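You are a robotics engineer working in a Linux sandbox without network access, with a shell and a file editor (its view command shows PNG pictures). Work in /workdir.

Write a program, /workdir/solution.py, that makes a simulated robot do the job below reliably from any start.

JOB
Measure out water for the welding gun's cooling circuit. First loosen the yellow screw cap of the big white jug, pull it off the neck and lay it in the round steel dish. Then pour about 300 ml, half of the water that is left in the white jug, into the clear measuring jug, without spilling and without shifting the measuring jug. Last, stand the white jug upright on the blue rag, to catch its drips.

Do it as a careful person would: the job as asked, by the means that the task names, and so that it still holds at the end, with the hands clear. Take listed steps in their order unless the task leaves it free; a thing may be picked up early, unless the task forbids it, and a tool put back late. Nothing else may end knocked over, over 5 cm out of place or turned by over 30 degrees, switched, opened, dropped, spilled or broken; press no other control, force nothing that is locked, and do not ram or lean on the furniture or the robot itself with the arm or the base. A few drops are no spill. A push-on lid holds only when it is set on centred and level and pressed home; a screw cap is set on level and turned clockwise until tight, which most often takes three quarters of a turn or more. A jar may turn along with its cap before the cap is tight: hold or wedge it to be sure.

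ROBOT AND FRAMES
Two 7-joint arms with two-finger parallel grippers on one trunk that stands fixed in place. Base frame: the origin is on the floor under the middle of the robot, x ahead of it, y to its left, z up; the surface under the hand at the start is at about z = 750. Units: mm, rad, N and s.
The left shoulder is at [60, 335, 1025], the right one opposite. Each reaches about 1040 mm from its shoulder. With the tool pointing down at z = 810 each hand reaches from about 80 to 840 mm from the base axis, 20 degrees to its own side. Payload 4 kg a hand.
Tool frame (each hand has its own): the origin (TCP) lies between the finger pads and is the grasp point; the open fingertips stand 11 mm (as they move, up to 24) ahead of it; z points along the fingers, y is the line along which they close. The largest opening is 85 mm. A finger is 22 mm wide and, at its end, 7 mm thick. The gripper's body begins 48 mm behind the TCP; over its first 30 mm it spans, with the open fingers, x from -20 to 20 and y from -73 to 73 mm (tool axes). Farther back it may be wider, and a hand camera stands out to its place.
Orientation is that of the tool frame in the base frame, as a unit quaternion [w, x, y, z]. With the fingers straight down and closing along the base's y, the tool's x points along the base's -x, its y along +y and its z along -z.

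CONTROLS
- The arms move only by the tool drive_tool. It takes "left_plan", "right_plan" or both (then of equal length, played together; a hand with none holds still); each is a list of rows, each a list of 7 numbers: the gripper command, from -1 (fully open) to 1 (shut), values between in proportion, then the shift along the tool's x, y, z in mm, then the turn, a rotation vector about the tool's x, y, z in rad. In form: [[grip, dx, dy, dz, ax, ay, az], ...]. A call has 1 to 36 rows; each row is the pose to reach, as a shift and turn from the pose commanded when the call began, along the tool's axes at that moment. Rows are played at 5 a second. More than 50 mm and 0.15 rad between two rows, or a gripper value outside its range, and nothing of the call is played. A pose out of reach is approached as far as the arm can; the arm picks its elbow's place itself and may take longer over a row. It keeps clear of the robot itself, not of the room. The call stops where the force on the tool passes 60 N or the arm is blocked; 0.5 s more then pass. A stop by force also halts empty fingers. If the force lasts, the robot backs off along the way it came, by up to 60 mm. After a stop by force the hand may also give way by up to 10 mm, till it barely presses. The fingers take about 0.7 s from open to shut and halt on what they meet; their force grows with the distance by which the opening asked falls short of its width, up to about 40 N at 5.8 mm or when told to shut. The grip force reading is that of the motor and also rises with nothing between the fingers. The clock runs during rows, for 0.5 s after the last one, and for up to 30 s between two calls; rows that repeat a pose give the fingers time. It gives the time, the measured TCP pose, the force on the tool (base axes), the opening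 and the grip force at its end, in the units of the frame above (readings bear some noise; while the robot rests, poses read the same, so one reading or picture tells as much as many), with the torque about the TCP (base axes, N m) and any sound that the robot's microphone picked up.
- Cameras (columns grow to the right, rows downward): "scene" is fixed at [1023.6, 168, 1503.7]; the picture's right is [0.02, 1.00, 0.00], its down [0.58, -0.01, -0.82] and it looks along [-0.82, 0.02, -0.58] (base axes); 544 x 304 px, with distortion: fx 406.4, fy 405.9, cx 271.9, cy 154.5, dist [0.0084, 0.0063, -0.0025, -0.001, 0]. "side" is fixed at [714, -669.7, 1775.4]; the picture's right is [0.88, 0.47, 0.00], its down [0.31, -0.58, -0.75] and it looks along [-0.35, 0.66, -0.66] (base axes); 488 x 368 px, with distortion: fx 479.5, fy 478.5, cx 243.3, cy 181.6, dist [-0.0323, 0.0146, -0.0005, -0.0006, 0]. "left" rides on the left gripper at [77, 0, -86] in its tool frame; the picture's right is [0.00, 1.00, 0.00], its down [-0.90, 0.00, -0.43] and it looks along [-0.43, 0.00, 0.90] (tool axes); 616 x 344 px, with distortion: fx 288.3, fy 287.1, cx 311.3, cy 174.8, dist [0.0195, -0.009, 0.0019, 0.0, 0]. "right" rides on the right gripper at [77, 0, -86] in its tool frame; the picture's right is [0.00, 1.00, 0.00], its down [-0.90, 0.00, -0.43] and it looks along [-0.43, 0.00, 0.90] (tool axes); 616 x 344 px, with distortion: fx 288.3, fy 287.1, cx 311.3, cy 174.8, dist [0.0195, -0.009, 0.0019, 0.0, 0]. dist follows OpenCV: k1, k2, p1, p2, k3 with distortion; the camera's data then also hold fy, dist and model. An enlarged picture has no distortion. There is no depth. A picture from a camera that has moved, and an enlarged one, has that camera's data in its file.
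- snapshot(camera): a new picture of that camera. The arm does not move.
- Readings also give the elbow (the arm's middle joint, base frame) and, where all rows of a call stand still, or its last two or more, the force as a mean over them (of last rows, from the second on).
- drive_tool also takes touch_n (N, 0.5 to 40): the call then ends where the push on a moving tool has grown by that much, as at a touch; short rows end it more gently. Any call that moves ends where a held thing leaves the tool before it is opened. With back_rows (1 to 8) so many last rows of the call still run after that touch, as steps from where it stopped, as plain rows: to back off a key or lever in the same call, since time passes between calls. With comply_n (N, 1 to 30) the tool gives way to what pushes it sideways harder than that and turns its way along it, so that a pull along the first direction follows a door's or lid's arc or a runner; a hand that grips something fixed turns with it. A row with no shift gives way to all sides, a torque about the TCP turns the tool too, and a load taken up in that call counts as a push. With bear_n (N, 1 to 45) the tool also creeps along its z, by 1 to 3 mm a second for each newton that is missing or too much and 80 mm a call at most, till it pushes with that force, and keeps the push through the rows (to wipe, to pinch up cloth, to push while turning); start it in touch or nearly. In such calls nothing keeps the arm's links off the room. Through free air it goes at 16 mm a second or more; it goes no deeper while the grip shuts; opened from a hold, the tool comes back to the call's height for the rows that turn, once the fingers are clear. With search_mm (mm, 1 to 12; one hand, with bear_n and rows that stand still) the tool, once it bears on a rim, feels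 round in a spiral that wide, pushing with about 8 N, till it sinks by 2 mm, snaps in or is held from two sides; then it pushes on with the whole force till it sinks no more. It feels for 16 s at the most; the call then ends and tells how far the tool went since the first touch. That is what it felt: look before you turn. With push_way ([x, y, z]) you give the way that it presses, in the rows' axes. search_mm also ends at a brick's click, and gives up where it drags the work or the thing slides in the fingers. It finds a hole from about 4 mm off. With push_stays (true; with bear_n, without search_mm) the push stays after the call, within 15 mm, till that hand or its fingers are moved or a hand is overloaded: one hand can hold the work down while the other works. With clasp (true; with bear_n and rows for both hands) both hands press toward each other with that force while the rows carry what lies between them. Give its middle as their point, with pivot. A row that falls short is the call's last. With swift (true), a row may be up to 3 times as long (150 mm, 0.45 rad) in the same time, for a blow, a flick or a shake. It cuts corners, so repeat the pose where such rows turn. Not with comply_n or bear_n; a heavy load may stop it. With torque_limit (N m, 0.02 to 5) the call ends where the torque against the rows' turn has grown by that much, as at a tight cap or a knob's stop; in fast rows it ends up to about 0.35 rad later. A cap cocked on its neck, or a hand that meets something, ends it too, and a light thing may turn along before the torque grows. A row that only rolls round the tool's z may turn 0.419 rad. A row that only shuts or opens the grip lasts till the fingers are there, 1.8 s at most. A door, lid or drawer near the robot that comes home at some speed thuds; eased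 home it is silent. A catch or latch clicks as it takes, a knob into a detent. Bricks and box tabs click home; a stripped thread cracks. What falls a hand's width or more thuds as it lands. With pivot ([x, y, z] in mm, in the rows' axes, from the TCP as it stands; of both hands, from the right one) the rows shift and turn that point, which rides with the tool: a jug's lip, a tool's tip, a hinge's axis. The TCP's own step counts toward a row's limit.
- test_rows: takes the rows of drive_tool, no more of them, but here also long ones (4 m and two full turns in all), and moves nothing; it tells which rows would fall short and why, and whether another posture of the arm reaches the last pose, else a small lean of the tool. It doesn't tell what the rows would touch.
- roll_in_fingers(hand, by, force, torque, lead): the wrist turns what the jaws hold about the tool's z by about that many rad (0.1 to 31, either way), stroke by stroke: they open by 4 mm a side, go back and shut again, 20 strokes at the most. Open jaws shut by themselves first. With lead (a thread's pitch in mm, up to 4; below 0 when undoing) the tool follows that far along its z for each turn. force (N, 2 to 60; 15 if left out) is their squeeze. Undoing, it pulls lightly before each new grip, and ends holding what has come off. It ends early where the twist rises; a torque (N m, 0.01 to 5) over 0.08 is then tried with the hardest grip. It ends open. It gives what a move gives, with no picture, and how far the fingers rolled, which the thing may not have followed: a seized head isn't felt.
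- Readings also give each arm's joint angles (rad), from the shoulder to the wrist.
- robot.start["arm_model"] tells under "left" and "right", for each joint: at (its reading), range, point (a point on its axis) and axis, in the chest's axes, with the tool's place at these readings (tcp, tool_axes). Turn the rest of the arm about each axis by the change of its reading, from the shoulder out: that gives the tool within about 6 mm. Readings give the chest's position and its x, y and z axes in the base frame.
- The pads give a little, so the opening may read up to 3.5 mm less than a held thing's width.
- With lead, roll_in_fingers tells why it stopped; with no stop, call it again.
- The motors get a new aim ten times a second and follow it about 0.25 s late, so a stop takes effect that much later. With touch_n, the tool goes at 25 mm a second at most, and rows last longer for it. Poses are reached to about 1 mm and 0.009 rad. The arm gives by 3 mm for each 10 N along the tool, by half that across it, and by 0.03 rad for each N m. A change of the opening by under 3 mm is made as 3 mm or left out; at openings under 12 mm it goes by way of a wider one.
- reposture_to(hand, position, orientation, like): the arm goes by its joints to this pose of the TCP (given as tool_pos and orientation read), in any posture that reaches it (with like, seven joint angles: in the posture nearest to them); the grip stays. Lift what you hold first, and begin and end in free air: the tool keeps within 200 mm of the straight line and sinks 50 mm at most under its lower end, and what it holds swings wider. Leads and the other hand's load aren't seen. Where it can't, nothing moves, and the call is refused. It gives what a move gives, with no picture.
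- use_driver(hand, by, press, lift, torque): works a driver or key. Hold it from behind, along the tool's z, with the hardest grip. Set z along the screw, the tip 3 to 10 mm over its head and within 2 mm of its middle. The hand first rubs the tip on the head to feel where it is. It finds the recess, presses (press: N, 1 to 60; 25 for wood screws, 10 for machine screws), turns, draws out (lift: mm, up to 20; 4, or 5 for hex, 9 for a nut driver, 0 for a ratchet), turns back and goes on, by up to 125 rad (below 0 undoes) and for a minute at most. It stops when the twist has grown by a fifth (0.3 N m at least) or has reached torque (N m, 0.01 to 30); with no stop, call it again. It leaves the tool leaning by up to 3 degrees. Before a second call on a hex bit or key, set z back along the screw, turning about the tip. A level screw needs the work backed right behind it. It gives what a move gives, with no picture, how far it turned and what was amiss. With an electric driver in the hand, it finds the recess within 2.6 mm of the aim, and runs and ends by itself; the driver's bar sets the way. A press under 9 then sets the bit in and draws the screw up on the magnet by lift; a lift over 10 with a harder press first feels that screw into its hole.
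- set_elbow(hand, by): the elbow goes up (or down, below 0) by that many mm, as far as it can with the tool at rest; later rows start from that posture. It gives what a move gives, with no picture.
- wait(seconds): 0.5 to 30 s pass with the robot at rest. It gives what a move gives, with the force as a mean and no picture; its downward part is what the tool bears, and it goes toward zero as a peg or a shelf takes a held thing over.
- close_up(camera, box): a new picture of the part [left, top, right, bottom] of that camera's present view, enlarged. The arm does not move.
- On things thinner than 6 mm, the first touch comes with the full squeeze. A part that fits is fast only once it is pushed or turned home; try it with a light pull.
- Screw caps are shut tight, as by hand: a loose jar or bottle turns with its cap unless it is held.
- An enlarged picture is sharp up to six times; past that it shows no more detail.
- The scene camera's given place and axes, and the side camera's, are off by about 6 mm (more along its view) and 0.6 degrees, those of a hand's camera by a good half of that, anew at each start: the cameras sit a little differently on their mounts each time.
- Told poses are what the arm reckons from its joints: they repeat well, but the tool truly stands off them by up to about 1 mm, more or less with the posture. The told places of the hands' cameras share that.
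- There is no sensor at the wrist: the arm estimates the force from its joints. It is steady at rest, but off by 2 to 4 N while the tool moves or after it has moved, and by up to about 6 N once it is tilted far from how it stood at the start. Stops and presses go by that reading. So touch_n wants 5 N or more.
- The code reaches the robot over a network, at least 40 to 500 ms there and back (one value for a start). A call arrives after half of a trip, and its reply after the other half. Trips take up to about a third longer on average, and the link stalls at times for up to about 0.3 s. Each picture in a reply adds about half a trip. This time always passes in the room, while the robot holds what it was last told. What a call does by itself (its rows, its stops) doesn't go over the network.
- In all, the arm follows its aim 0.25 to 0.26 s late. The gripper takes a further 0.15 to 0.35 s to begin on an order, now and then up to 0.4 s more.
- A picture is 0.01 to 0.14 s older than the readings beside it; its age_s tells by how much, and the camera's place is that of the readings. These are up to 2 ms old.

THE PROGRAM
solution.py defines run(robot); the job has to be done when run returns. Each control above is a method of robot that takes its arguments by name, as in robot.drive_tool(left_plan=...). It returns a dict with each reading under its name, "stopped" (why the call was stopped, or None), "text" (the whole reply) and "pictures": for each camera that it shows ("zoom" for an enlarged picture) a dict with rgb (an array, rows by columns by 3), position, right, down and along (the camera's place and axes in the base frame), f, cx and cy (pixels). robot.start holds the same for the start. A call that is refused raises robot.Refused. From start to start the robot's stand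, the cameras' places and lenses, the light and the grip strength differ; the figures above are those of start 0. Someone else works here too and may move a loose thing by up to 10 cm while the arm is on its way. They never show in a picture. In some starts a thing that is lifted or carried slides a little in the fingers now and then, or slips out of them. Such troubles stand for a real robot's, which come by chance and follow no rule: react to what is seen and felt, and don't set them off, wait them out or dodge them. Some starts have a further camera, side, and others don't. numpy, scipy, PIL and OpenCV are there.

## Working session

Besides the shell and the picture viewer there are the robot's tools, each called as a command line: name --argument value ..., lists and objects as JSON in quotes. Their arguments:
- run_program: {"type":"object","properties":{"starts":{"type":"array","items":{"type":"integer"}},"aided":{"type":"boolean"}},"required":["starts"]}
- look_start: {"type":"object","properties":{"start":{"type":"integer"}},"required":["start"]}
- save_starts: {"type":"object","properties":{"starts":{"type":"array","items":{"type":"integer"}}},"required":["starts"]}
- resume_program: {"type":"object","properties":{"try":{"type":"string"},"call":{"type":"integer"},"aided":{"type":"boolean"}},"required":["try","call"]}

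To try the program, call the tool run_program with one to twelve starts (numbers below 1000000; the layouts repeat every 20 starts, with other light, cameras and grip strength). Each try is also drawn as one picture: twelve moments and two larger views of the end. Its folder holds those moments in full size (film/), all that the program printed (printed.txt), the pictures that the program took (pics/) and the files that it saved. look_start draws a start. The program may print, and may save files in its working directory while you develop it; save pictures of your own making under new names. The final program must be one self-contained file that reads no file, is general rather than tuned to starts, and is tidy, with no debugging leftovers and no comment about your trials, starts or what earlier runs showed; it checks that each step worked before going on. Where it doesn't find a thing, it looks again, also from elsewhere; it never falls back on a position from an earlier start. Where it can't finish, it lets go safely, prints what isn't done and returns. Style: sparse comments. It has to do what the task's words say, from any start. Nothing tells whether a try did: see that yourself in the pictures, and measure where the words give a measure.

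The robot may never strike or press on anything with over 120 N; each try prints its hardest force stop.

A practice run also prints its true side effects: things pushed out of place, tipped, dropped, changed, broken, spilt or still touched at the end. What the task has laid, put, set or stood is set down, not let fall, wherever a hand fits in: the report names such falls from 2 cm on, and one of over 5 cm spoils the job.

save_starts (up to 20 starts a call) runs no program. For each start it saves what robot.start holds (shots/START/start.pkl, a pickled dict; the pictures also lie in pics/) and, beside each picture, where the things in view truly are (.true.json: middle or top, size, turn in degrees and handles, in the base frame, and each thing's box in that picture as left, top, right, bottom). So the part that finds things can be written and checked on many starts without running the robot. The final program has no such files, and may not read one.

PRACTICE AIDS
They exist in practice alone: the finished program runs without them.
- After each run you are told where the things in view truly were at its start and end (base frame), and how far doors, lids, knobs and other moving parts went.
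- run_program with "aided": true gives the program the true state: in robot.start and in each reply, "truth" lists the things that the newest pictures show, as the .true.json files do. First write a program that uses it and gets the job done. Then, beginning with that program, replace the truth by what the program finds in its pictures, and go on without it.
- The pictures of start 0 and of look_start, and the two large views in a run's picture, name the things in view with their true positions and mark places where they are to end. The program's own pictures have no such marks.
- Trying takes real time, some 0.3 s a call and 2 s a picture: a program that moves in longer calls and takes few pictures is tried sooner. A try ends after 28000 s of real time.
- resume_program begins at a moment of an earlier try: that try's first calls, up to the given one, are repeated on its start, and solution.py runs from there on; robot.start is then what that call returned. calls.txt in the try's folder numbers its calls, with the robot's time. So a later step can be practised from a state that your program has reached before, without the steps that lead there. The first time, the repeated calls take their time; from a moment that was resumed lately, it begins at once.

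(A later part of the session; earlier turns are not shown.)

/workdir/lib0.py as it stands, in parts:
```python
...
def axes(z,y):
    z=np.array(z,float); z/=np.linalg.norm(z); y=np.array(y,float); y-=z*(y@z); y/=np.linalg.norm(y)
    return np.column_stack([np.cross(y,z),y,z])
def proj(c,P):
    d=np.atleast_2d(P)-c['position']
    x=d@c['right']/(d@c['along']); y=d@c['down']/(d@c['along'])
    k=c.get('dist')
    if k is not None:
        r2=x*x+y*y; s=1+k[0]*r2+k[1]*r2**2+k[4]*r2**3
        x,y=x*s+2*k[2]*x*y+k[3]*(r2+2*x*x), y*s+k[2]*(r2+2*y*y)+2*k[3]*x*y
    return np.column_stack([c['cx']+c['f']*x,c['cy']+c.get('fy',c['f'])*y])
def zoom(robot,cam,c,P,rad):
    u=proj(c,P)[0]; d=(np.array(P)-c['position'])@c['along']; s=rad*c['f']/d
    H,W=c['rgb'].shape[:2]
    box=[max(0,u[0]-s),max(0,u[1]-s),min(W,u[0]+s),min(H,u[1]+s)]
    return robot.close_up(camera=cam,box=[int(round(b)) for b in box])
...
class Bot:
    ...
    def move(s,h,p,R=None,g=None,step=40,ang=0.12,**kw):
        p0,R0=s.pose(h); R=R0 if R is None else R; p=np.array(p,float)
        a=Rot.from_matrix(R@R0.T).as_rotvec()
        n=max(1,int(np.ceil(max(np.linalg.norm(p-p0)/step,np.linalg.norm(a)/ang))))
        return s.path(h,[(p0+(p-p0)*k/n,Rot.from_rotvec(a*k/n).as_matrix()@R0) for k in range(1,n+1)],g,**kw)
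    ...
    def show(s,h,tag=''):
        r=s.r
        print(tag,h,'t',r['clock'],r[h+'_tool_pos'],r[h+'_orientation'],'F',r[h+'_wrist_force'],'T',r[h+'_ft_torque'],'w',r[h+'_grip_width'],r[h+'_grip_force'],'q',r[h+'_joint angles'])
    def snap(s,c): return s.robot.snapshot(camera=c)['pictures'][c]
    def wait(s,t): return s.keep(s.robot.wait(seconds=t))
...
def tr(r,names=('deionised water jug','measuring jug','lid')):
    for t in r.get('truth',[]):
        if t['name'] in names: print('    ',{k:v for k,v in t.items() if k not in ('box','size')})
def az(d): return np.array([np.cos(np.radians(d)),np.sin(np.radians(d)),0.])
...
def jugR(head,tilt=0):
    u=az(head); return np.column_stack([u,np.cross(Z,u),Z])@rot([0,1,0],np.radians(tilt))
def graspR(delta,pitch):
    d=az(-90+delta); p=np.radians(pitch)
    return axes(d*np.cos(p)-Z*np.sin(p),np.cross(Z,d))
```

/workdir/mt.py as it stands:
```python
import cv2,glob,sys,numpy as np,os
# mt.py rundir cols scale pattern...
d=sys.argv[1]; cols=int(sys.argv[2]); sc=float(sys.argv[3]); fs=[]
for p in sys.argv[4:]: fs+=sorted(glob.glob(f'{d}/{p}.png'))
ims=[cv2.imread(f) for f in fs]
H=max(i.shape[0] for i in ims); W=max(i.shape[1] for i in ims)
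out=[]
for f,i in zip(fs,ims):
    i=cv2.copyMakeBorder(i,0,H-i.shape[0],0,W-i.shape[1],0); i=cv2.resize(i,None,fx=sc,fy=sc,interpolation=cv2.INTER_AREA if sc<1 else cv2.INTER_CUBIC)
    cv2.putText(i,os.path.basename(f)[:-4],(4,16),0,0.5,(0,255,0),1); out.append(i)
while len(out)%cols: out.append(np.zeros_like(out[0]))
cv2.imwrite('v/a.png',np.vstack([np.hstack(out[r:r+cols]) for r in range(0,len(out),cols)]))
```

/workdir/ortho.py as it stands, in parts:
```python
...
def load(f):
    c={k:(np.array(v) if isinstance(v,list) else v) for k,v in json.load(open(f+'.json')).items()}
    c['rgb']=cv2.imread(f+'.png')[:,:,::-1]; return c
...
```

View /workdir/v/a.png

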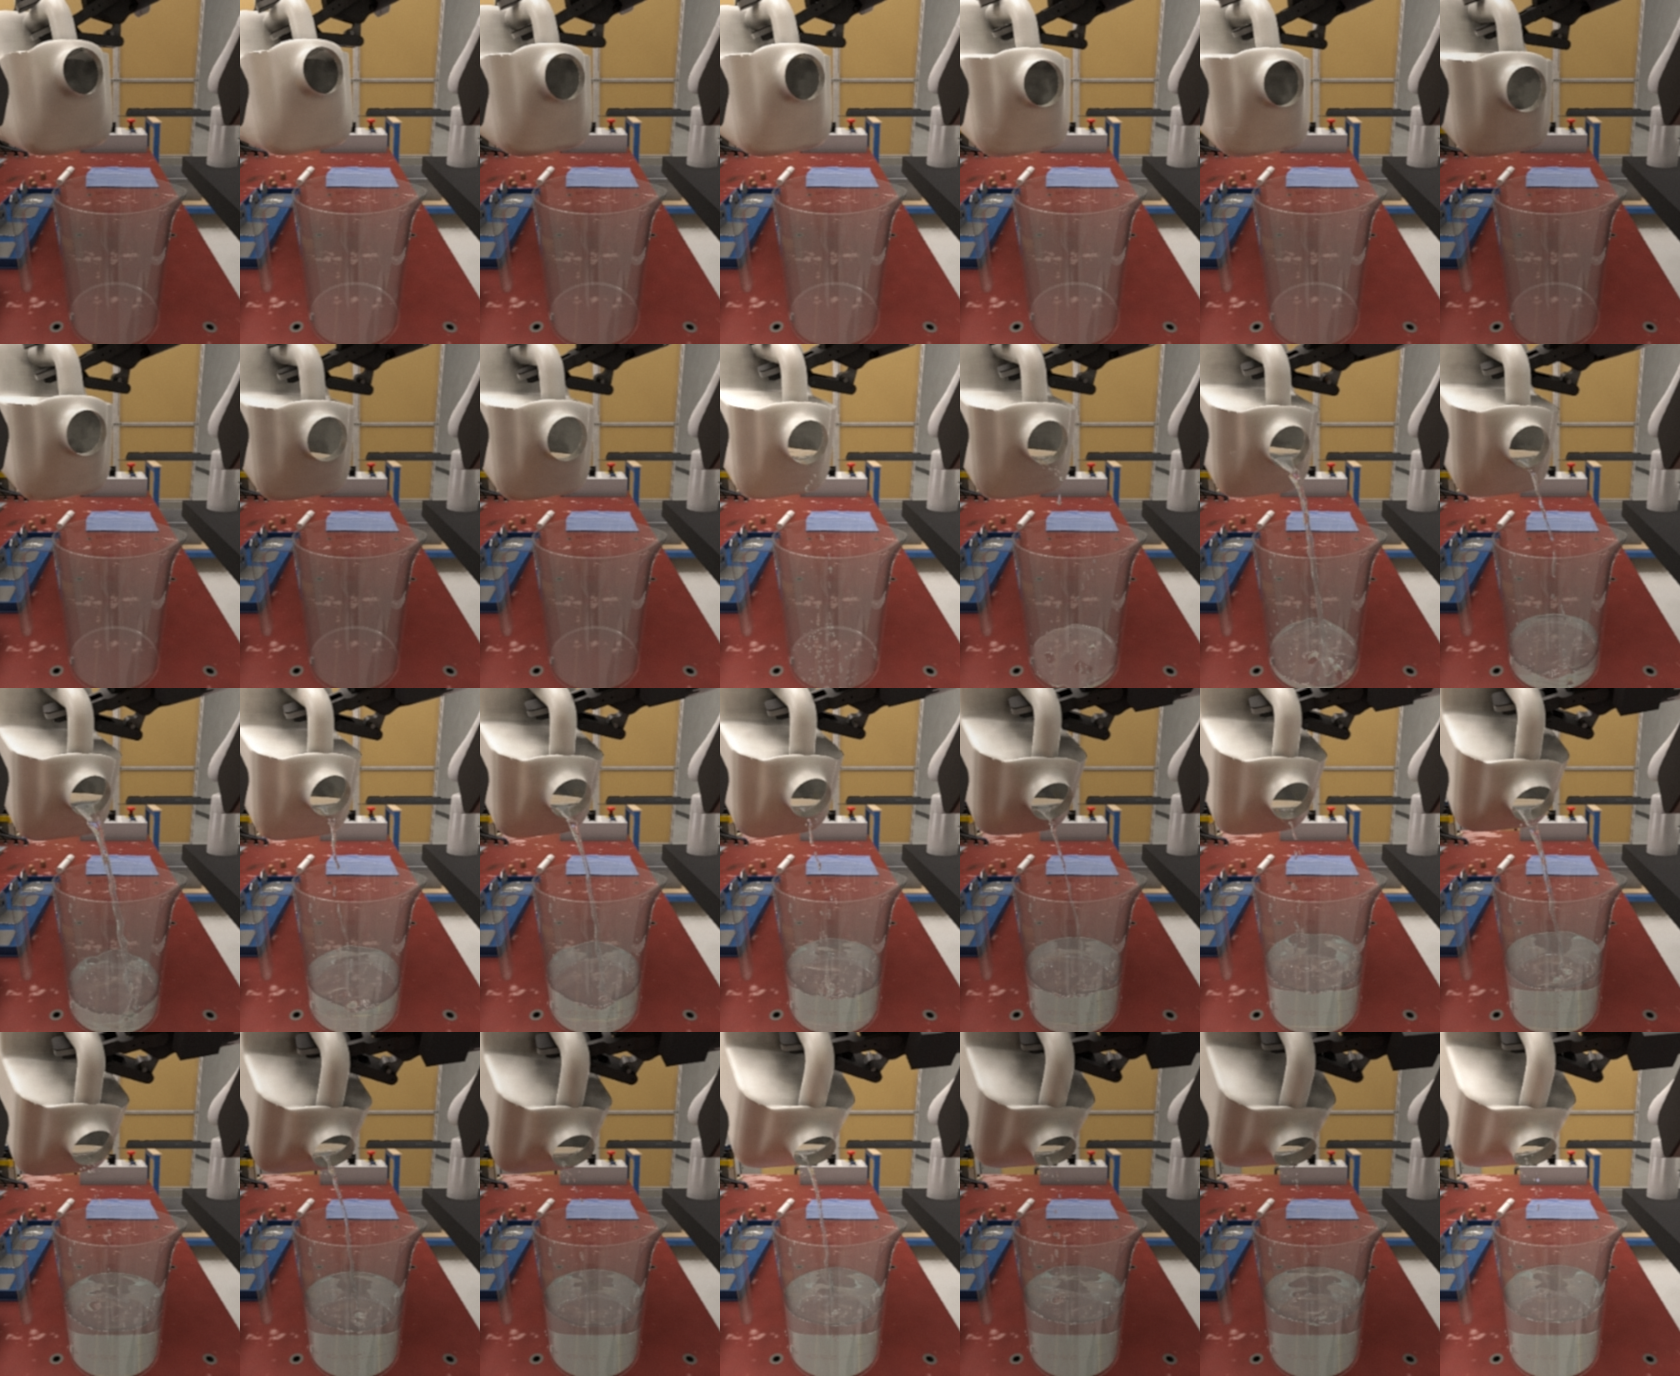

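```bash
cd /workdir; cat > tri.py <<'E'
import glob,itertools,numpy as np,cv2
from ortho import load
from lib0 import proj
def rays(c,uv):
    K=np.array([[c['f'],0,c['cx']],[0,c.get('fy',c['f']),c['cy']],[0,0,1]])
    n=cv2.undistortPoints(np.array(uv,float).reshape(-1,1,2),K,c.get('dist')).reshape(-1,2)
    d=n[:,:1]*c['right']+n[:,1:]*c['down']+c['along']; return d/np.linalg.norm(d,axis=1,keepdims=True)
if __name__=='__main__':
    fs=[f[:-4] for r in('003','004','005') for f in sorted(glob.glob(f'runs/{r}_start1/pics/*t.png'))]
    cs=[load(f) for f in fs]; S=cv2.SIFT_create(contrastThreshold=0.02)
    ft=[S.detectAndCompute(cv2.resize(cv2.cvtColor(np.ascontiguousarray(c['rgb']),cv2.COLOR_RGB2GRAY),None,fx=2,fy=2),None) for c in cs]
    P=[]
    for i,j in itertools.combinations(range(len(cs)),2):
        a,b=cs[i],cs[j]
        if np.linalg.norm(a['position']-b['position'])<50 or a['along']@b['along']<0.7: continue
        m=[x for x,y in cv2.BFMatcher().knnMatch(ft[i][1],ft[j][1],k=2) if x.distance<0.7*y.distance]
        if len(m)<5: continue
        da=rays(a,[np.array(ft[i][0][x.queryIdx].pt)/2-.25 for x in m]); db=rays(b,[np.array(ft[j][0][x.trainIdx].pt)/2-.25 for x in m])
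        for u,v in zip(da,db):
            if u@v>np.cos(np.radians(7)): continue
            t,res,*_=np.linalg.lstsq(np.column_stack([u,-v]),b['position']-a['position'],rcond=None)
            if t.min()>100 and res[0]<9: P.append(a['position']+t[0]*u)
    P=np.array(P); print(len(P))
    print('      ',np.arange(600,1100,40))
    for y in range(-700,900,100):
        print('%5d'%y,['%4d'%np.sort(P[m][:,2])[-min(2,m.sum())] if (m:=(abs(P[:,0]-x-20)<20)&(abs(P[:,1]-y-50)<50)).sum()>1 else '    ' for x in range(600,1100,40)])
E
python3 tri.py; python3 - <<'E'
import pickle,cv2,numpy as np
s=pickle.load(open('/workdir/shots/7/start.pkl','rb'))
a=cv2.imread('/workdir/runs/005_start1/pics/011_right.png')[::-1,::-1]; b=cv2.imread('/workdir/runs/006_start1/pics/064_left.png')[::-1,::-1]
cv2.imwrite('/workdir/v/a.png',cv2.resize(np.hstack([a,b]),None,fx=1.4,fy=1.4))
E
```

```text
792
       [ 600  640  680  720  760  800  840  880  920  960 1000 1040 1080]
 -700 ['    ', '    ', '    ', '    ', '    ', '    ', '    ', '    ', '    ', '    ', '    ', '    ', '    ']
 -600 ['    ', '    ', '    ', '    ', '    ', '    ', '    ', '    ', '    ', '    ', '    ', '    ', '    ']
 -500 ['    ', '    ', '    ', '    ', '    ', '    ', '    ', '    ', '    ', '    ', '    ', '    ', '    ']
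 -400 ['    ', ' 733', '    ', '    ', '    ', '    ', '    ', '    ', '    ', '    ', '    ', '    ', '    ']
 -300 ['    ', '    ', ' 733', '    ', '    ', '    ', '    ', '    ', '    ', '    ', '    ', '    ', '    ']
 -200 ['    ', '    ', '    ', '    ', '    ', '    ', '    ', '    ', '    ', '    ', '    ', '    ', '    ']
 -100 ['    ', ' 736', '    ', '    ', '    ', '    ', '    ', '    ', '    ', '    ', '    ', '    ', '    ']
    0 ['    ', '    ', '    ', ' 763', ' 821', '    ', '    ', '    ', '    ', '    ', '    ', '    ', '    ']
  100 [' 900', ' 931', ' 759', ' 755', ' 902', ' 802', '    ', '    ', '    ', '    ', '    ', '    ', '    ']
  200 [' 802', ' 776', ' 787', ' 759', ' 780', ' 894', ' 908', '    ', '    ', '    ', '    ', '    ', '    ']
  300 [' 768', '    ', '    ', ' 772', ' 711', ' 891', ' 896', '    ', '    ', '1035', '    ', '    ', '    ']
  400 ['1129', '    ', '    ', '    ', '    ', '    ', ' 912', '    ', '1123', '1125', '    ', '    ', '    ']
  500 ['    ', ' 750', ' 751', ' 734', ' 722', '    ', '    ', '    ', '1128', ' 970', '1155', '1156', '    ']
  600 ['    ', '    ', '    ', '    ', ' 752', ' 793', ' 815', '    ', '    ', ' 900', '    ', '    ', '    ']
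  700 ['    ', ' 749', '    ', ' 748', '    ', '    ', ' 866', '    ', '    ', '    ', '    ', '    ', '    ']
  800 ['    ', ' 750', ' 747', '    ', '    ', '    ', '    ', '    ', '    ', '    ', '    ', '    ', '    ']
```

View /workdir/v/a.png

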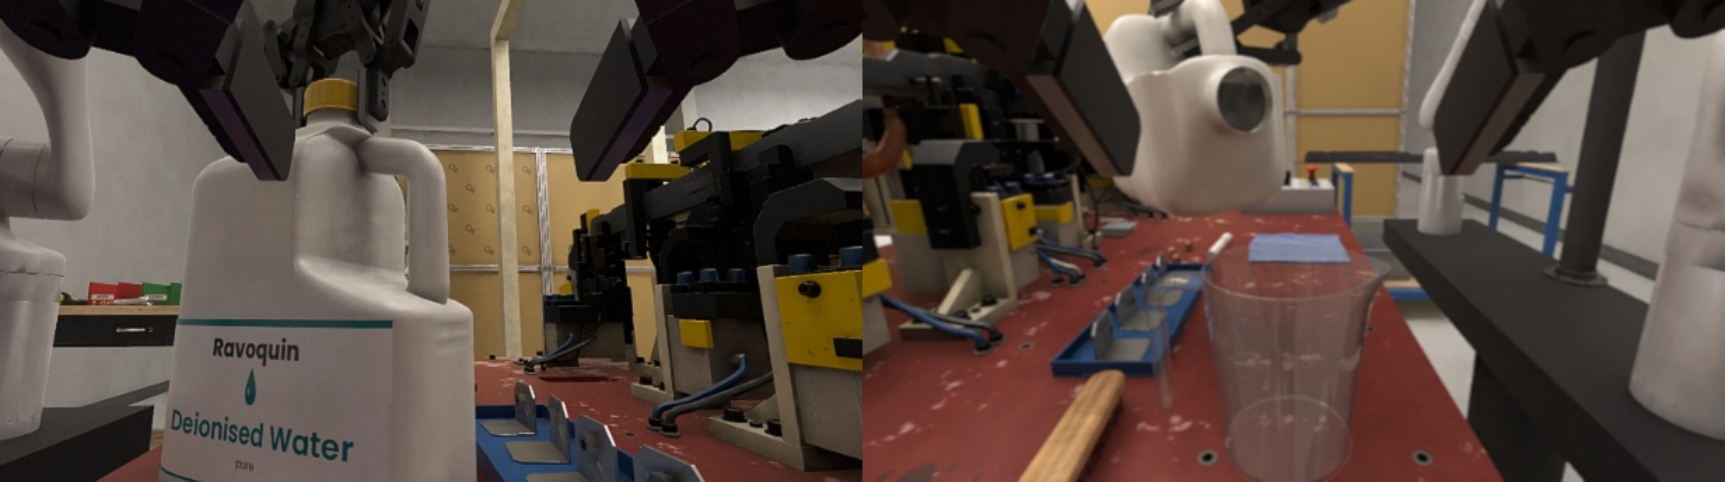

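```bash
cd /workdir; cat >> lib0.py <<'E'
def camera_pose(pos,target,down):
    a=np.array(target,float)-pos; a/=np.linalg.norm(a); d=np.array(down,float); d-=a*(a@d); d/=np.linalg.norm(d)
    R=axes(0.9028*a-0.43*d,np.cross(d,a))
    return np.array(pos)-R@[77,0,-86],R
E
cat > e6.py <<'E'
def run(robot):
    s=robot.start; b=Bot(robot); M=np.array([445,380,750.])
    def at(head,th,lip):
        T=jugR(head,th); return np.array(lip)+T@np.array([-89,0,-100.]),T@graspR(25,15)
    p,R=camera_pose(M+270*az(125)+[0,0,225],M+[0,0,110],Z)
    b.move('left',p,R); b.move('left',p,R); b.show('left')
    b.move('right',*at(160,85,[452,377,1000]),step=10,ang=0.04); c=b.snap('left'); zoom(robot,'left',c,M+[0,0,45],75); zoom(robot,'left',c,M+[0,0,150],130)
    for th in [100,104,107,110,113,116,119,122,126,130,136,144,152,160]:
        h=np.interp(th,[80,90,100,115,130,160],[105,88,72,55,45,40])
        b.move('right',*at(160,th,[452,377,895+h]),step=5,ang=0.02); b.wait(2); zoom(robot,'left',c,M+[0,0,45],75); b.wait(20); b.show('right',th); r=zoom(robot,'left',c,M+[0,0,45],75); tr(robot.snapshot(camera='left'),['deionised water jug'])
    zoom(robot,'scene',s['pictures'].get('scene') or robot.snapshot(camera='scene')['pictures']['scene'],M+[0,0,70],80)
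E
cat lib0.py e6.py > solution.py
```

```text
(no output)
```

resume_program --try "runs/005_start1" --call 46 --aided true

```text
start 1: the program crashed; ended at 181 s after 22 calls; force stops 0; side effects: water jug tipped; water jug is still touched; picture: runs/007_start1/film.png
truly, at the start (base frame, mm): deionised water jug middle [450.0, 100.0, 884.0], turned -90.0 degrees; measuring jug middle [445.0, 380.0, 822.0], turned 0.0 degrees; shop rag middle [413.0, -142.0, 753.0], its own corners [[316.0, -48.0, 753.0], [317.0, -233.0, 753.0], [503.0, -233.0, 755.0], [503.0, -48.0, 753.0]], 100% lying open; lid middle [450.0, 100.0, 1010.0], turned -90.0 degrees; marker pen middle [568.0, -140.0, 759.0], turned -95.0 degrees; reinforcing bracket middle [610.0, 42.0, 775.0], turned -83.0 degrees; worn electrode cap middle [630.0, -35.0, 761.0], turned -90.0 degrees
truly, at the end (base frame, mm): deionised water jug middle [566.0, 330.0, 1019.0], turned 150.0 degrees; measuring jug middle [445.0, 380.0, 822.0], turned 0.0 degrees; shop rag middle [413.0, -142.0, 753.0], its own corners [[316.0, -48.0, 753.0], [317.0, -233.0, 753.0], [503.0, -233.0, 755.0], [503.0, -48.0, 753.0]], 100% lying open; lid middle [421.0, 581.0, 775.0], turned -90.0 degrees; parts dish middle [420.0, 580.0, 771.0], turned -90.0 degrees; wire brush middle [575.0, 470.0, 770.0], turned -86.0 degrees; reinforcing bracket middle [606.0, 258.0, 775.0], turned -86.0 degrees; blue air valve middle [465.0, 805.0, 832.0], turned to 0.0 degrees (shut 0.0, open 90.0); reinforcing bracket middle [610.0, 186.0, 775.0], turned -96.0 degrees; green cooling water valve middle [560.0, 805.0, 832.0], turned to 0.0 degrees (shut 0.0, open 90.0); blue bracket tray middle [610.0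, 150.0, 759.0], turned -90.0 degrees; reinforcing bracket middle [606.0, 114.0, 775.0], turned -88.0 degrees; reinforcing bracket middle [610.0, 42.0, 775.0], turned -83.0 degrees
truly, parts that move: green cooling water valve turns from 0 (shut) to 90 (open) degrees: 0 at the start, 0 to 0 on the way, 0 at the end; blue air valve turns from 0 (shut) to 90 (open) degrees: 0 at the start, 0 to 0 on the way, 0 at the end
 left t 101.3 [356.7, 507.8, 961.9] [0.312, 0.432, 0.83, -0.163] F [-0.3, 1.5, -1.9] T [-0.22, -0.19, -0.02] w 85.3 0.1 q [-0.59, 0.452, 0.688, 1.958, -0.817, 1.461, -0.517]
100 right t 135.0 [529.7, 348.9, 1073.7] [-0.497, 0.806, -0.169, 0.274] F [0.7, -0.9, -7.9] T [0.72, 0.32, -0.13] w 24.1 34.1 q [1.388, 0.761, 0.656, 1.44, -2.489, 0.22, 0.812]
     {'name': 'deionised water jug', 'centre': [572.0, 328.0, 1013.0], 'yaw': 144.0, 'tilt': 101, 'foot_top_z': [901.0, 1124.0], 'handles': [[528.0, 350.0, 1074.0]]}
104 right t 161.8 [523.1, 351.5, 1073.1] [-0.493, 0.803, -0.144, 0.301] F [1.2, 0.0, -8.1] T [0.71, 0.05, -0.17] w 24.1 33.2 q [1.47, 0.798, 0.773, 1.463, -2.543, 0.26, 0.853]
     {'name': 'deionised water jug', 'centre': [569.0, 329.0, 1015.0], 'yaw': 148.0, 'tilt': 105, 'foot_top_z': [896.0, 1135.0], 'handles': [[521.0, 352.0, 1073.0]]}
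Traceback (most recent call last):
  File "solution.py", line 85, in run
    b.move('right',*at(160,th,[452,377,895+h]),step=5,ang=0.02); b.wait(2); zoom(robot,'left',c,M+[0,0,45],75); b.wait(20); b.show('right',th); r=zoom(robot,'left',c,M+[0,0,45],75); tr(robot.snapshot(camera='left'),['deionised water jug'])
                                                                                                                ~~~~~~^^^^
  File "solution.py", line 59, in wait
    def wait(s,t): return s.keep(s.robot.wait(seconds=t))
                                 ~~~~~~~~~~~~^^^^^^^^^^^
Refused: the controller broke the call off; the robot may have moved
```

```bash
cd /workdir; tail -24 runs/007_start1/calls.txt | tr '\n' ';'; ls -la --time-style=full-iso runs/007_start1/pics | grep png | tail -12;  python3 mt.py runs/007_start1/pics 3 1 '0[6-9]*_zoom'  '06[0-5]_left'
```

```text
44 94.0 s snapshot;45 96.4 s drive_tool;46 98.2 s wait;47 100.3 s drive_tool;48 101.3 s drive_tool;49 105.6 s drive_tool;50 106.0 s snapshot;51 106.5 s close_up;52 107.0 s close_up;53 110.8 s drive_tool;54 113.7 s wait;55 114.0 s close_up;56 135.0 s wait;57 135.3 s close_up;58 135.8 s snapshot;59 137.7 s drive_tool;60 140.5 s wait;61 140.8 s close_up;62 161.8 s wait;63 162.2 s close_up;64 162.7 s snapshot;65 164.4 s drive_tool;66 167.3 s wait;67 167.6 s close_up;-rw-r--r-- 1 agent agent 263456 1970-01-01 00:00:00.000000000 +0000 066_left.png
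-rw-r--r-- 1 agent agent 225880 1970-01-01 00:00:00.000000000 +0000 067_zoom.png
-rw-r--r-- 1 agent agent 267890 1970-01-01 00:00:00.000000000 +0000 068_zoom.png
-rw-r--r-- 1 agent agent 228947 1970-01-01 00:00:00.000000000 +0000 072_zoom.png
-rw-r--r-- 1 agent agent 227698 1970-01-01 00:00:00.000000000 +0000 075_zoom.png
-rw-r--r-- 1 agent agent 262708 1970-01-01 00:00:00.000000000 +0000 076_left.png
-rw-r--r-- 1 agent agent 228901 1970-01-01 00:00:00.000000000 +0000 079_zoom.png
-rw-r--r-- 1 agent agent 231800 1970-01-01 00:00:00.000000000 +0000 082_zoom.png
-rw-r--r-- 1 agent agent 265480 1970-01-01 00:00:00.000000000 +0000 083_left.png
-rw-r--r-- 1 agent agent 239903 1970-01-01 00:00:00.000000000 +0000 086_zoom.png
```

View /workdir/v/a.png

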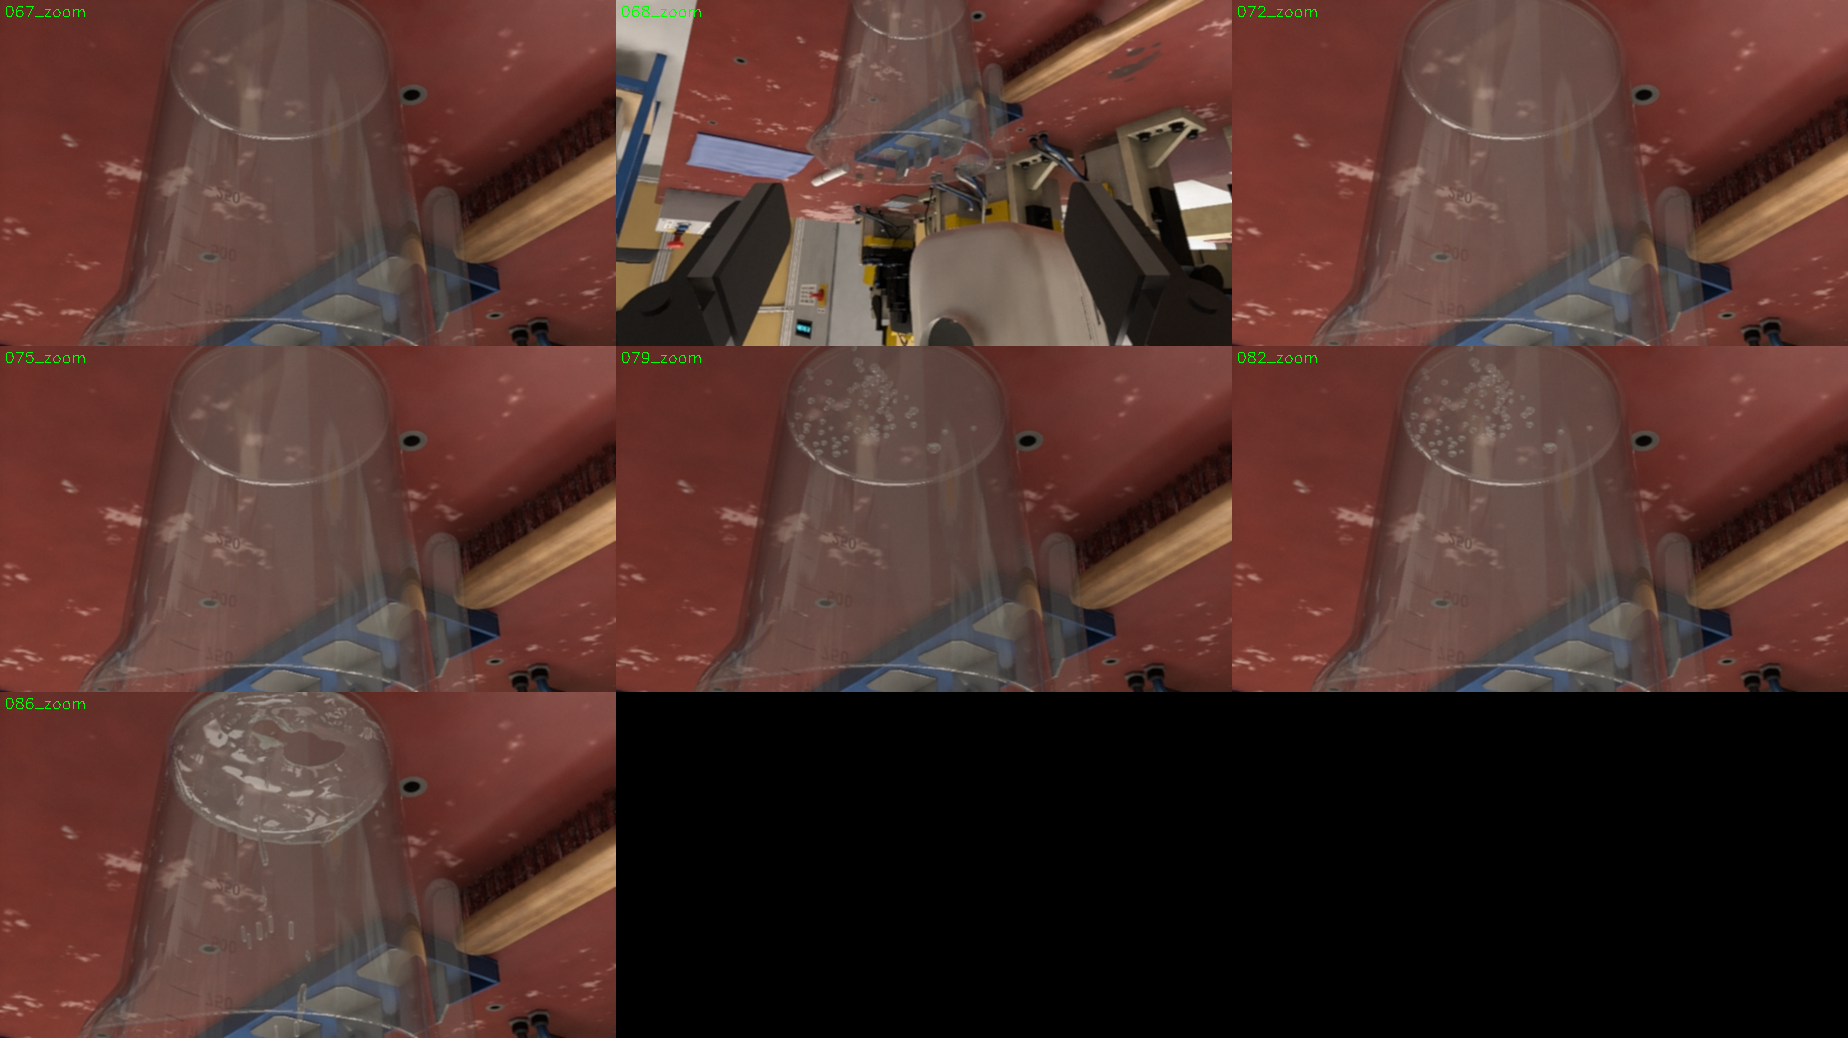

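```bash
cd /workdir; stat -c '%y %n' runs/* e*.py kin.py ortho.py tri.py | sort
```

```text
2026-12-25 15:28:48.659219088 +0000 e1.py
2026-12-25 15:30:00.780066067 +0000 runs/002_start1
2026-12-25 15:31:46.683304481 +0000 kin.py
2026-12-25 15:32:42.373284113 +0000 e2.py
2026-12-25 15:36:04.368081403 +0000 runs/003_start1
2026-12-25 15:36:45.419563403 +0000 e3.py
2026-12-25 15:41:56.372096250 +0000 runs/004_start1
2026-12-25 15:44:19.825149329 +0000 ortho.py
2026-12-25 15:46:54.069638763 +0000 e4.py
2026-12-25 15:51:07.132119480 +0000 runs/005_start1
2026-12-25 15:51:37.269797804 +0000 e5.py
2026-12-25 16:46:31.776259708 +0000 runs/006_start1
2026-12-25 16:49:16.112266639 +0000 tri.py
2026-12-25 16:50:24.536269525 +0000 e6.py
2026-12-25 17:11:14.644322253 +0000 runs/007_start1
```

```bash
cd /workdir; cat > t1.py <<'E'
from ortho import *
from lib0 import *
M=np.array([445,380,750.])
def draw(c,circles,sc=2,crop=None):
    im=cv2.resize(np.ascontiguousarray(c['rgb'][:,:,::-1]),None,fx=sc,fy=sc,interpolation=cv2.INTER_CUBIC)
    a=np.linspace(0,2*np.pi,48,endpoint=False)
    for o,r in circles:
        for u in (proj(c,np.array(o)+r*np.column_stack([np.cos(a),np.sin(a),0*a]))+.5)*sc: cv2.circle(im,(int(u[0]),int(u[1])),1,(0,255,0),-1)
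    return im
if __name__=='__main__':
    cs=[(M+[0,0,145],59),(M+[0,0,3],46),(M,48)]
    a=draw(load('runs/007_start1/pics/067_zoom'),cs); b=draw(load('runs/002_start1/pics/006_zoom'),cs); c=draw(load('runs/002_start1/pics/003_zoom'),cs); d=draw(load('runs/006_start1/pics/128_left'),cs,3)
    H=744
    f=lambda i:cv2.copyMakeBorder(i,0,max(0,H-i.shape[0]),0,0,0)[:H]
    cv2.imwrite('v/a.png',np.hstack([f(a)[:,130:950],f(c)[:,280:830],f(d)[:,650:1200]]))
E
python3 t1.py
```

```text
(no output)
```

View /workdir/v/a.png

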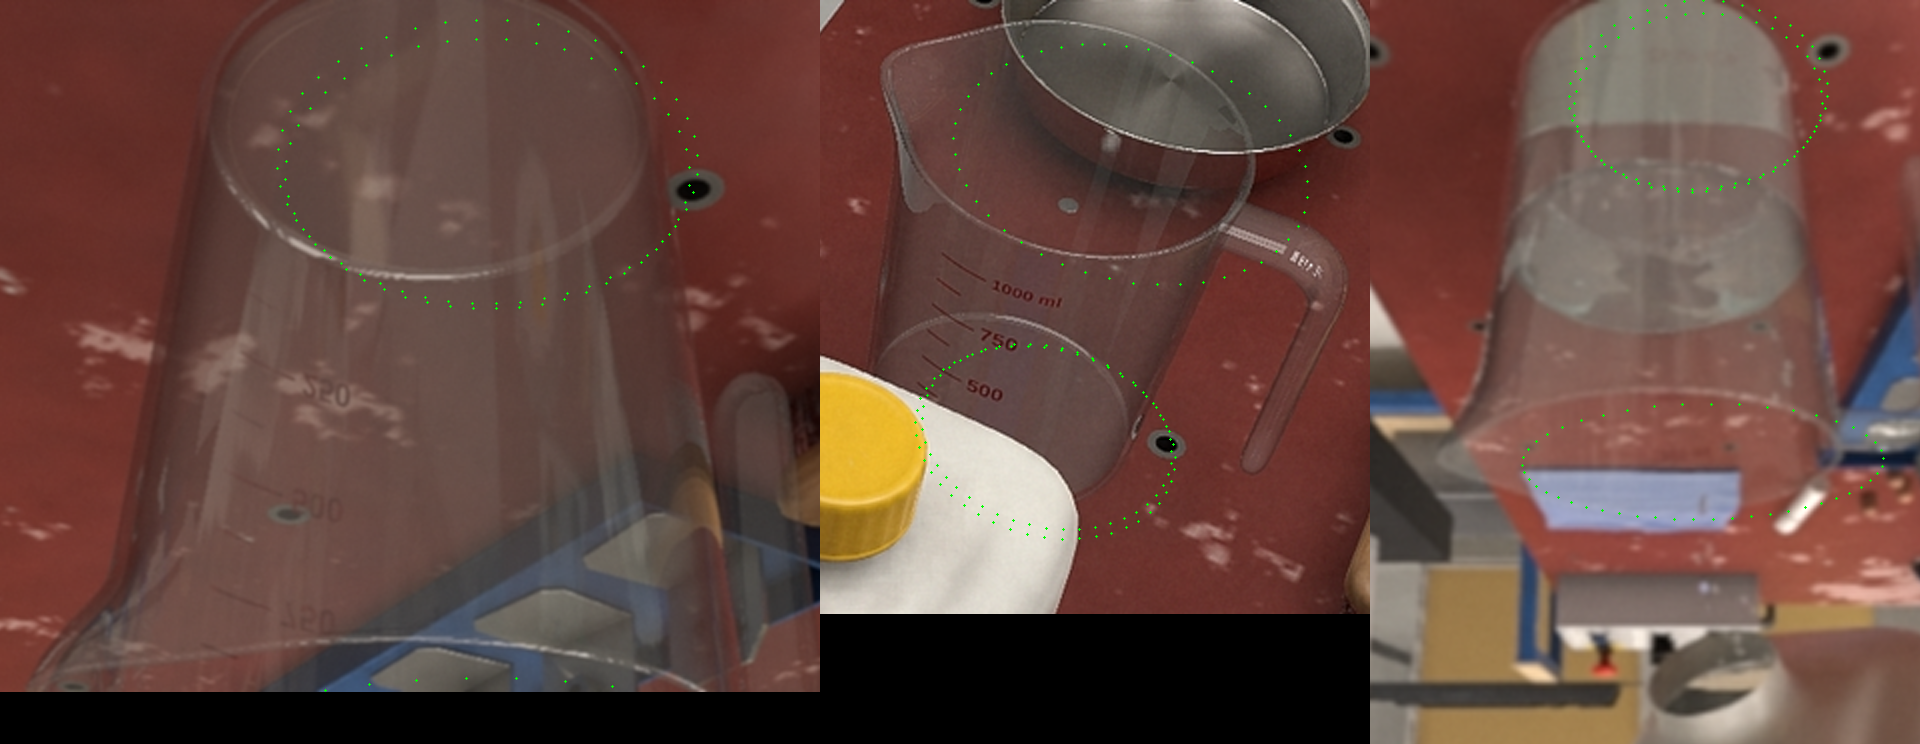

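```bash
cd /workdir; cat > t2.py <<'E'
from ortho import *
from lib0 import *
from scipy.ndimage import map_coordinates
from scipy.optimize import minimize
from t1 import draw
def edges(rgb,s=1.0,eps=1.0):
    im=cv2.GaussianBlur(rgb.astype(np.float32),(0,0),0.7*s)
    gx=cv2.Sobel(im,cv2.CV_32F,1,0)/8; gy=cv2.Sobel(im,cv2.CV_32F,0,1)/8
    B=lambda a:cv2.GaussianBlur(a.mean(2),(0,0),s)
    a,b,t=B(gx*gx-gy*gy),B(2*gx*gy),B(gx*gx+gy*gy)
    return a/(t+eps),b/(t+eps)
def score(c,E,P,T):
    u=proj(c,P); t=proj(c,P+T)-u; ph=2*np.arctan2(t[:,0],-t[:,1])
    return map_coordinates(E[0],u.T[::-1],order=1)*np.cos(ph)+map_coordinates(E[1],u.T[::-1],order=1)*np.sin(ph)
def ring(o,r,a):
    return np.array(o)+r*np.column_stack([np.cos(a),np.sin(a),0*a]),np.column_stack([-np.sin(a),np.cos(a),0*a])
if __name__=='__main__':
    fs=['runs/007_start1/pics/067_zoom','runs/007_start1/pics/066_left','runs/006_start1/pics/064_left','runs/004_start1/pics/030_left','runs/004_start1/pics/039_left','runs/005_start1/pics/034_left','shots/1/pics/000_left','runs/003_start1/pics/013_left']
    cs=[load(f) for f in fs]; Es=[edges(c['rgb'],1,3) for c in cs]
    for name,z,r,a in (('rim',895,59,np.radians(np.arange(-140,141,4))),('floor',753,48,np.radians(np.arange(0,360,4)))):
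        f=lambda x:-sum(score(c,E,*ring(x[:3],x[3],a)).mean() for c,E in zip(cs,Es))
        rs=sorted(((s.fun,s.x.round(1).tolist()) for s in [minimize(f,np.array([430,380,z,r])+np.random.randn(4)*3,method='Powell') for k in range(12)]))
        print(name,rs[:5])
E
python3 t2.py
```

```text
rim [(np.float64(-2.9873016717365037), [425.3, 381.6, 893.4, 60.8]), (np.float64(-2.9806792718856037), [425.8, 381.9, 893.5, 61.1]), (np.float64(-2.980175725612927), [425.2, 381.6, 893.7, 60.9]), (np.float64(-2.979767636186851), [425.2, 381.5, 893.6, 60.9]), (np.float64(-2.940915603354134), [425.3, 378.7, 893.0, 59.1])]
floor [(np.float64(-4.992283930925634), [429.0, 378.9, 748.8, 49.3]), (np.float64(-4.9922693605182085), [429.0, 378.9, 748.8, 49.3]), (np.float64(-4.9917823868096995), [429.0, 378.9, 748.7, 49.3]), (np.float64(-4.991700321181682), [429.0, 379.0, 748.9, 49.3]), (np.float64(-4.990799329640429), [429.0, 379.2, 749.0, 49.2])]
```

```bash
cd /workdir; cat > t3.py <<'E'
from t2 import *
def corr(c,x):
    c=dict(c); A=np.column_stack([c['right'],c['down'],c['along']]); B=A@Rot.from_rotvec(x[3:6]/300).as_matrix()
    c['position']=c['position']+A@x[:3]; c['right'],c['down'],c['along']=B.T; return c
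if __name__=='__main__':
    fs=['runs/007_start1/pics/067_zoom','runs/007_start1/pics/066_left','runs/006_start1/pics/064_left','runs/004_start1/pics/030_left','runs/004_start1/pics/039_left','runs/005_start1/pics/034_left','shots/1/pics/000_left','runs/003_start1/pics/013_left']
    cs=[load(f) for f in fs]
    full=np.radians(np.arange(0,360,4)); part=np.radians(np.arange(-120,121,4))
    x=np.r_[np.zeros(6),429,59.5,894,48.5,752,74,380]
    for s in (2,1.2,0.8):
        Es=[edges(c['rgb'],s,3) for c in cs]
        def f(x):
            t=0
            for k,(c,E) in enumerate(zip(cs,Es)):
                c=corr(c,x)
                t+=score(c,E,*ring([x[6],380,894.3],x[7],part)).mean()+score(c,E,*ring([x[6],380,x[10]],x[9],full)).mean()
                if k in(3,4,6): t+=score(c,E,*ring([420,580,791.5],x[11],full)).mean()
                if k in(6,7): t+=score(c,E,*ring([450,100,1020.5],23.7,full)).mean()
            return -t+0.002*(x[:6]**2).sum()
        r=minimize(f,x,method='Powell'); x=r.x; print(r.fun,x.round(1))
    np.save('camcorr1.npy',x)
    ims=[]
    for c in (corr(cs[0],x),corr(load('runs/006_start1/pics/128_left'),x),corr(load('runs/006_start1/pics/105_left'),x)):
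        A,H=np.meshgrid(np.radians(np.arange(0,360,.6)),np.arange(145,-10,-.25)); r=x[9]+(x[7]-x[9])*(H-2)/142
        P=np.stack([x[6]+r*np.cos(A),380+r*np.sin(A),750+H],-1); uv=proj(c,P.reshape(-1,3)).reshape(*A.shape,2).astype(np.float32)
        im=cv2.remap(np.ascontiguousarray(c['rgb'][:,:,::-1]),uv[...,0],uv[...,1],cv2.INTER_CUBIC); im=cv2.convertScaleAbs(im,alpha=1.7)
        for h in range(0,145,10):
            y=int((145-h)*4); cv2.putText(im,str(h),(0,y+3),0,.35,(0,255,0)); 
            for xx in range(25,600,60): cv2.line(im,(xx,y),(xx+5,y),(0,255,0))
        ims.append(im)
    cv2.imwrite('v/a.png',np.hstack(ims))
E
python3 t3.py
```

```text
-11.214367369786503 [-0.000e+00  3.200e+00  4.100e+00  4.000e-01  4.000e-01  6.000e-01
  4.299e+02  5.880e+01  8.940e+02  4.860e+01  7.541e+02  7.420e+01
  3.800e+02]
-12.80147458569091 [-0.000e+00  3.200e+00  4.100e+00  4.000e-01  6.000e-01  7.000e-01
  4.301e+02  5.910e+01  8.940e+02  4.860e+01  7.540e+02  7.550e+01
  3.800e+02]
-13.416571143267882 [-0.000e+00  3.200e+00  4.300e+00  4.000e-01  6.000e-01  1.100e+00
  4.304e+02  5.930e+01  8.940e+02  4.850e+01  7.540e+02  7.580e+01
  3.800e+02]
```

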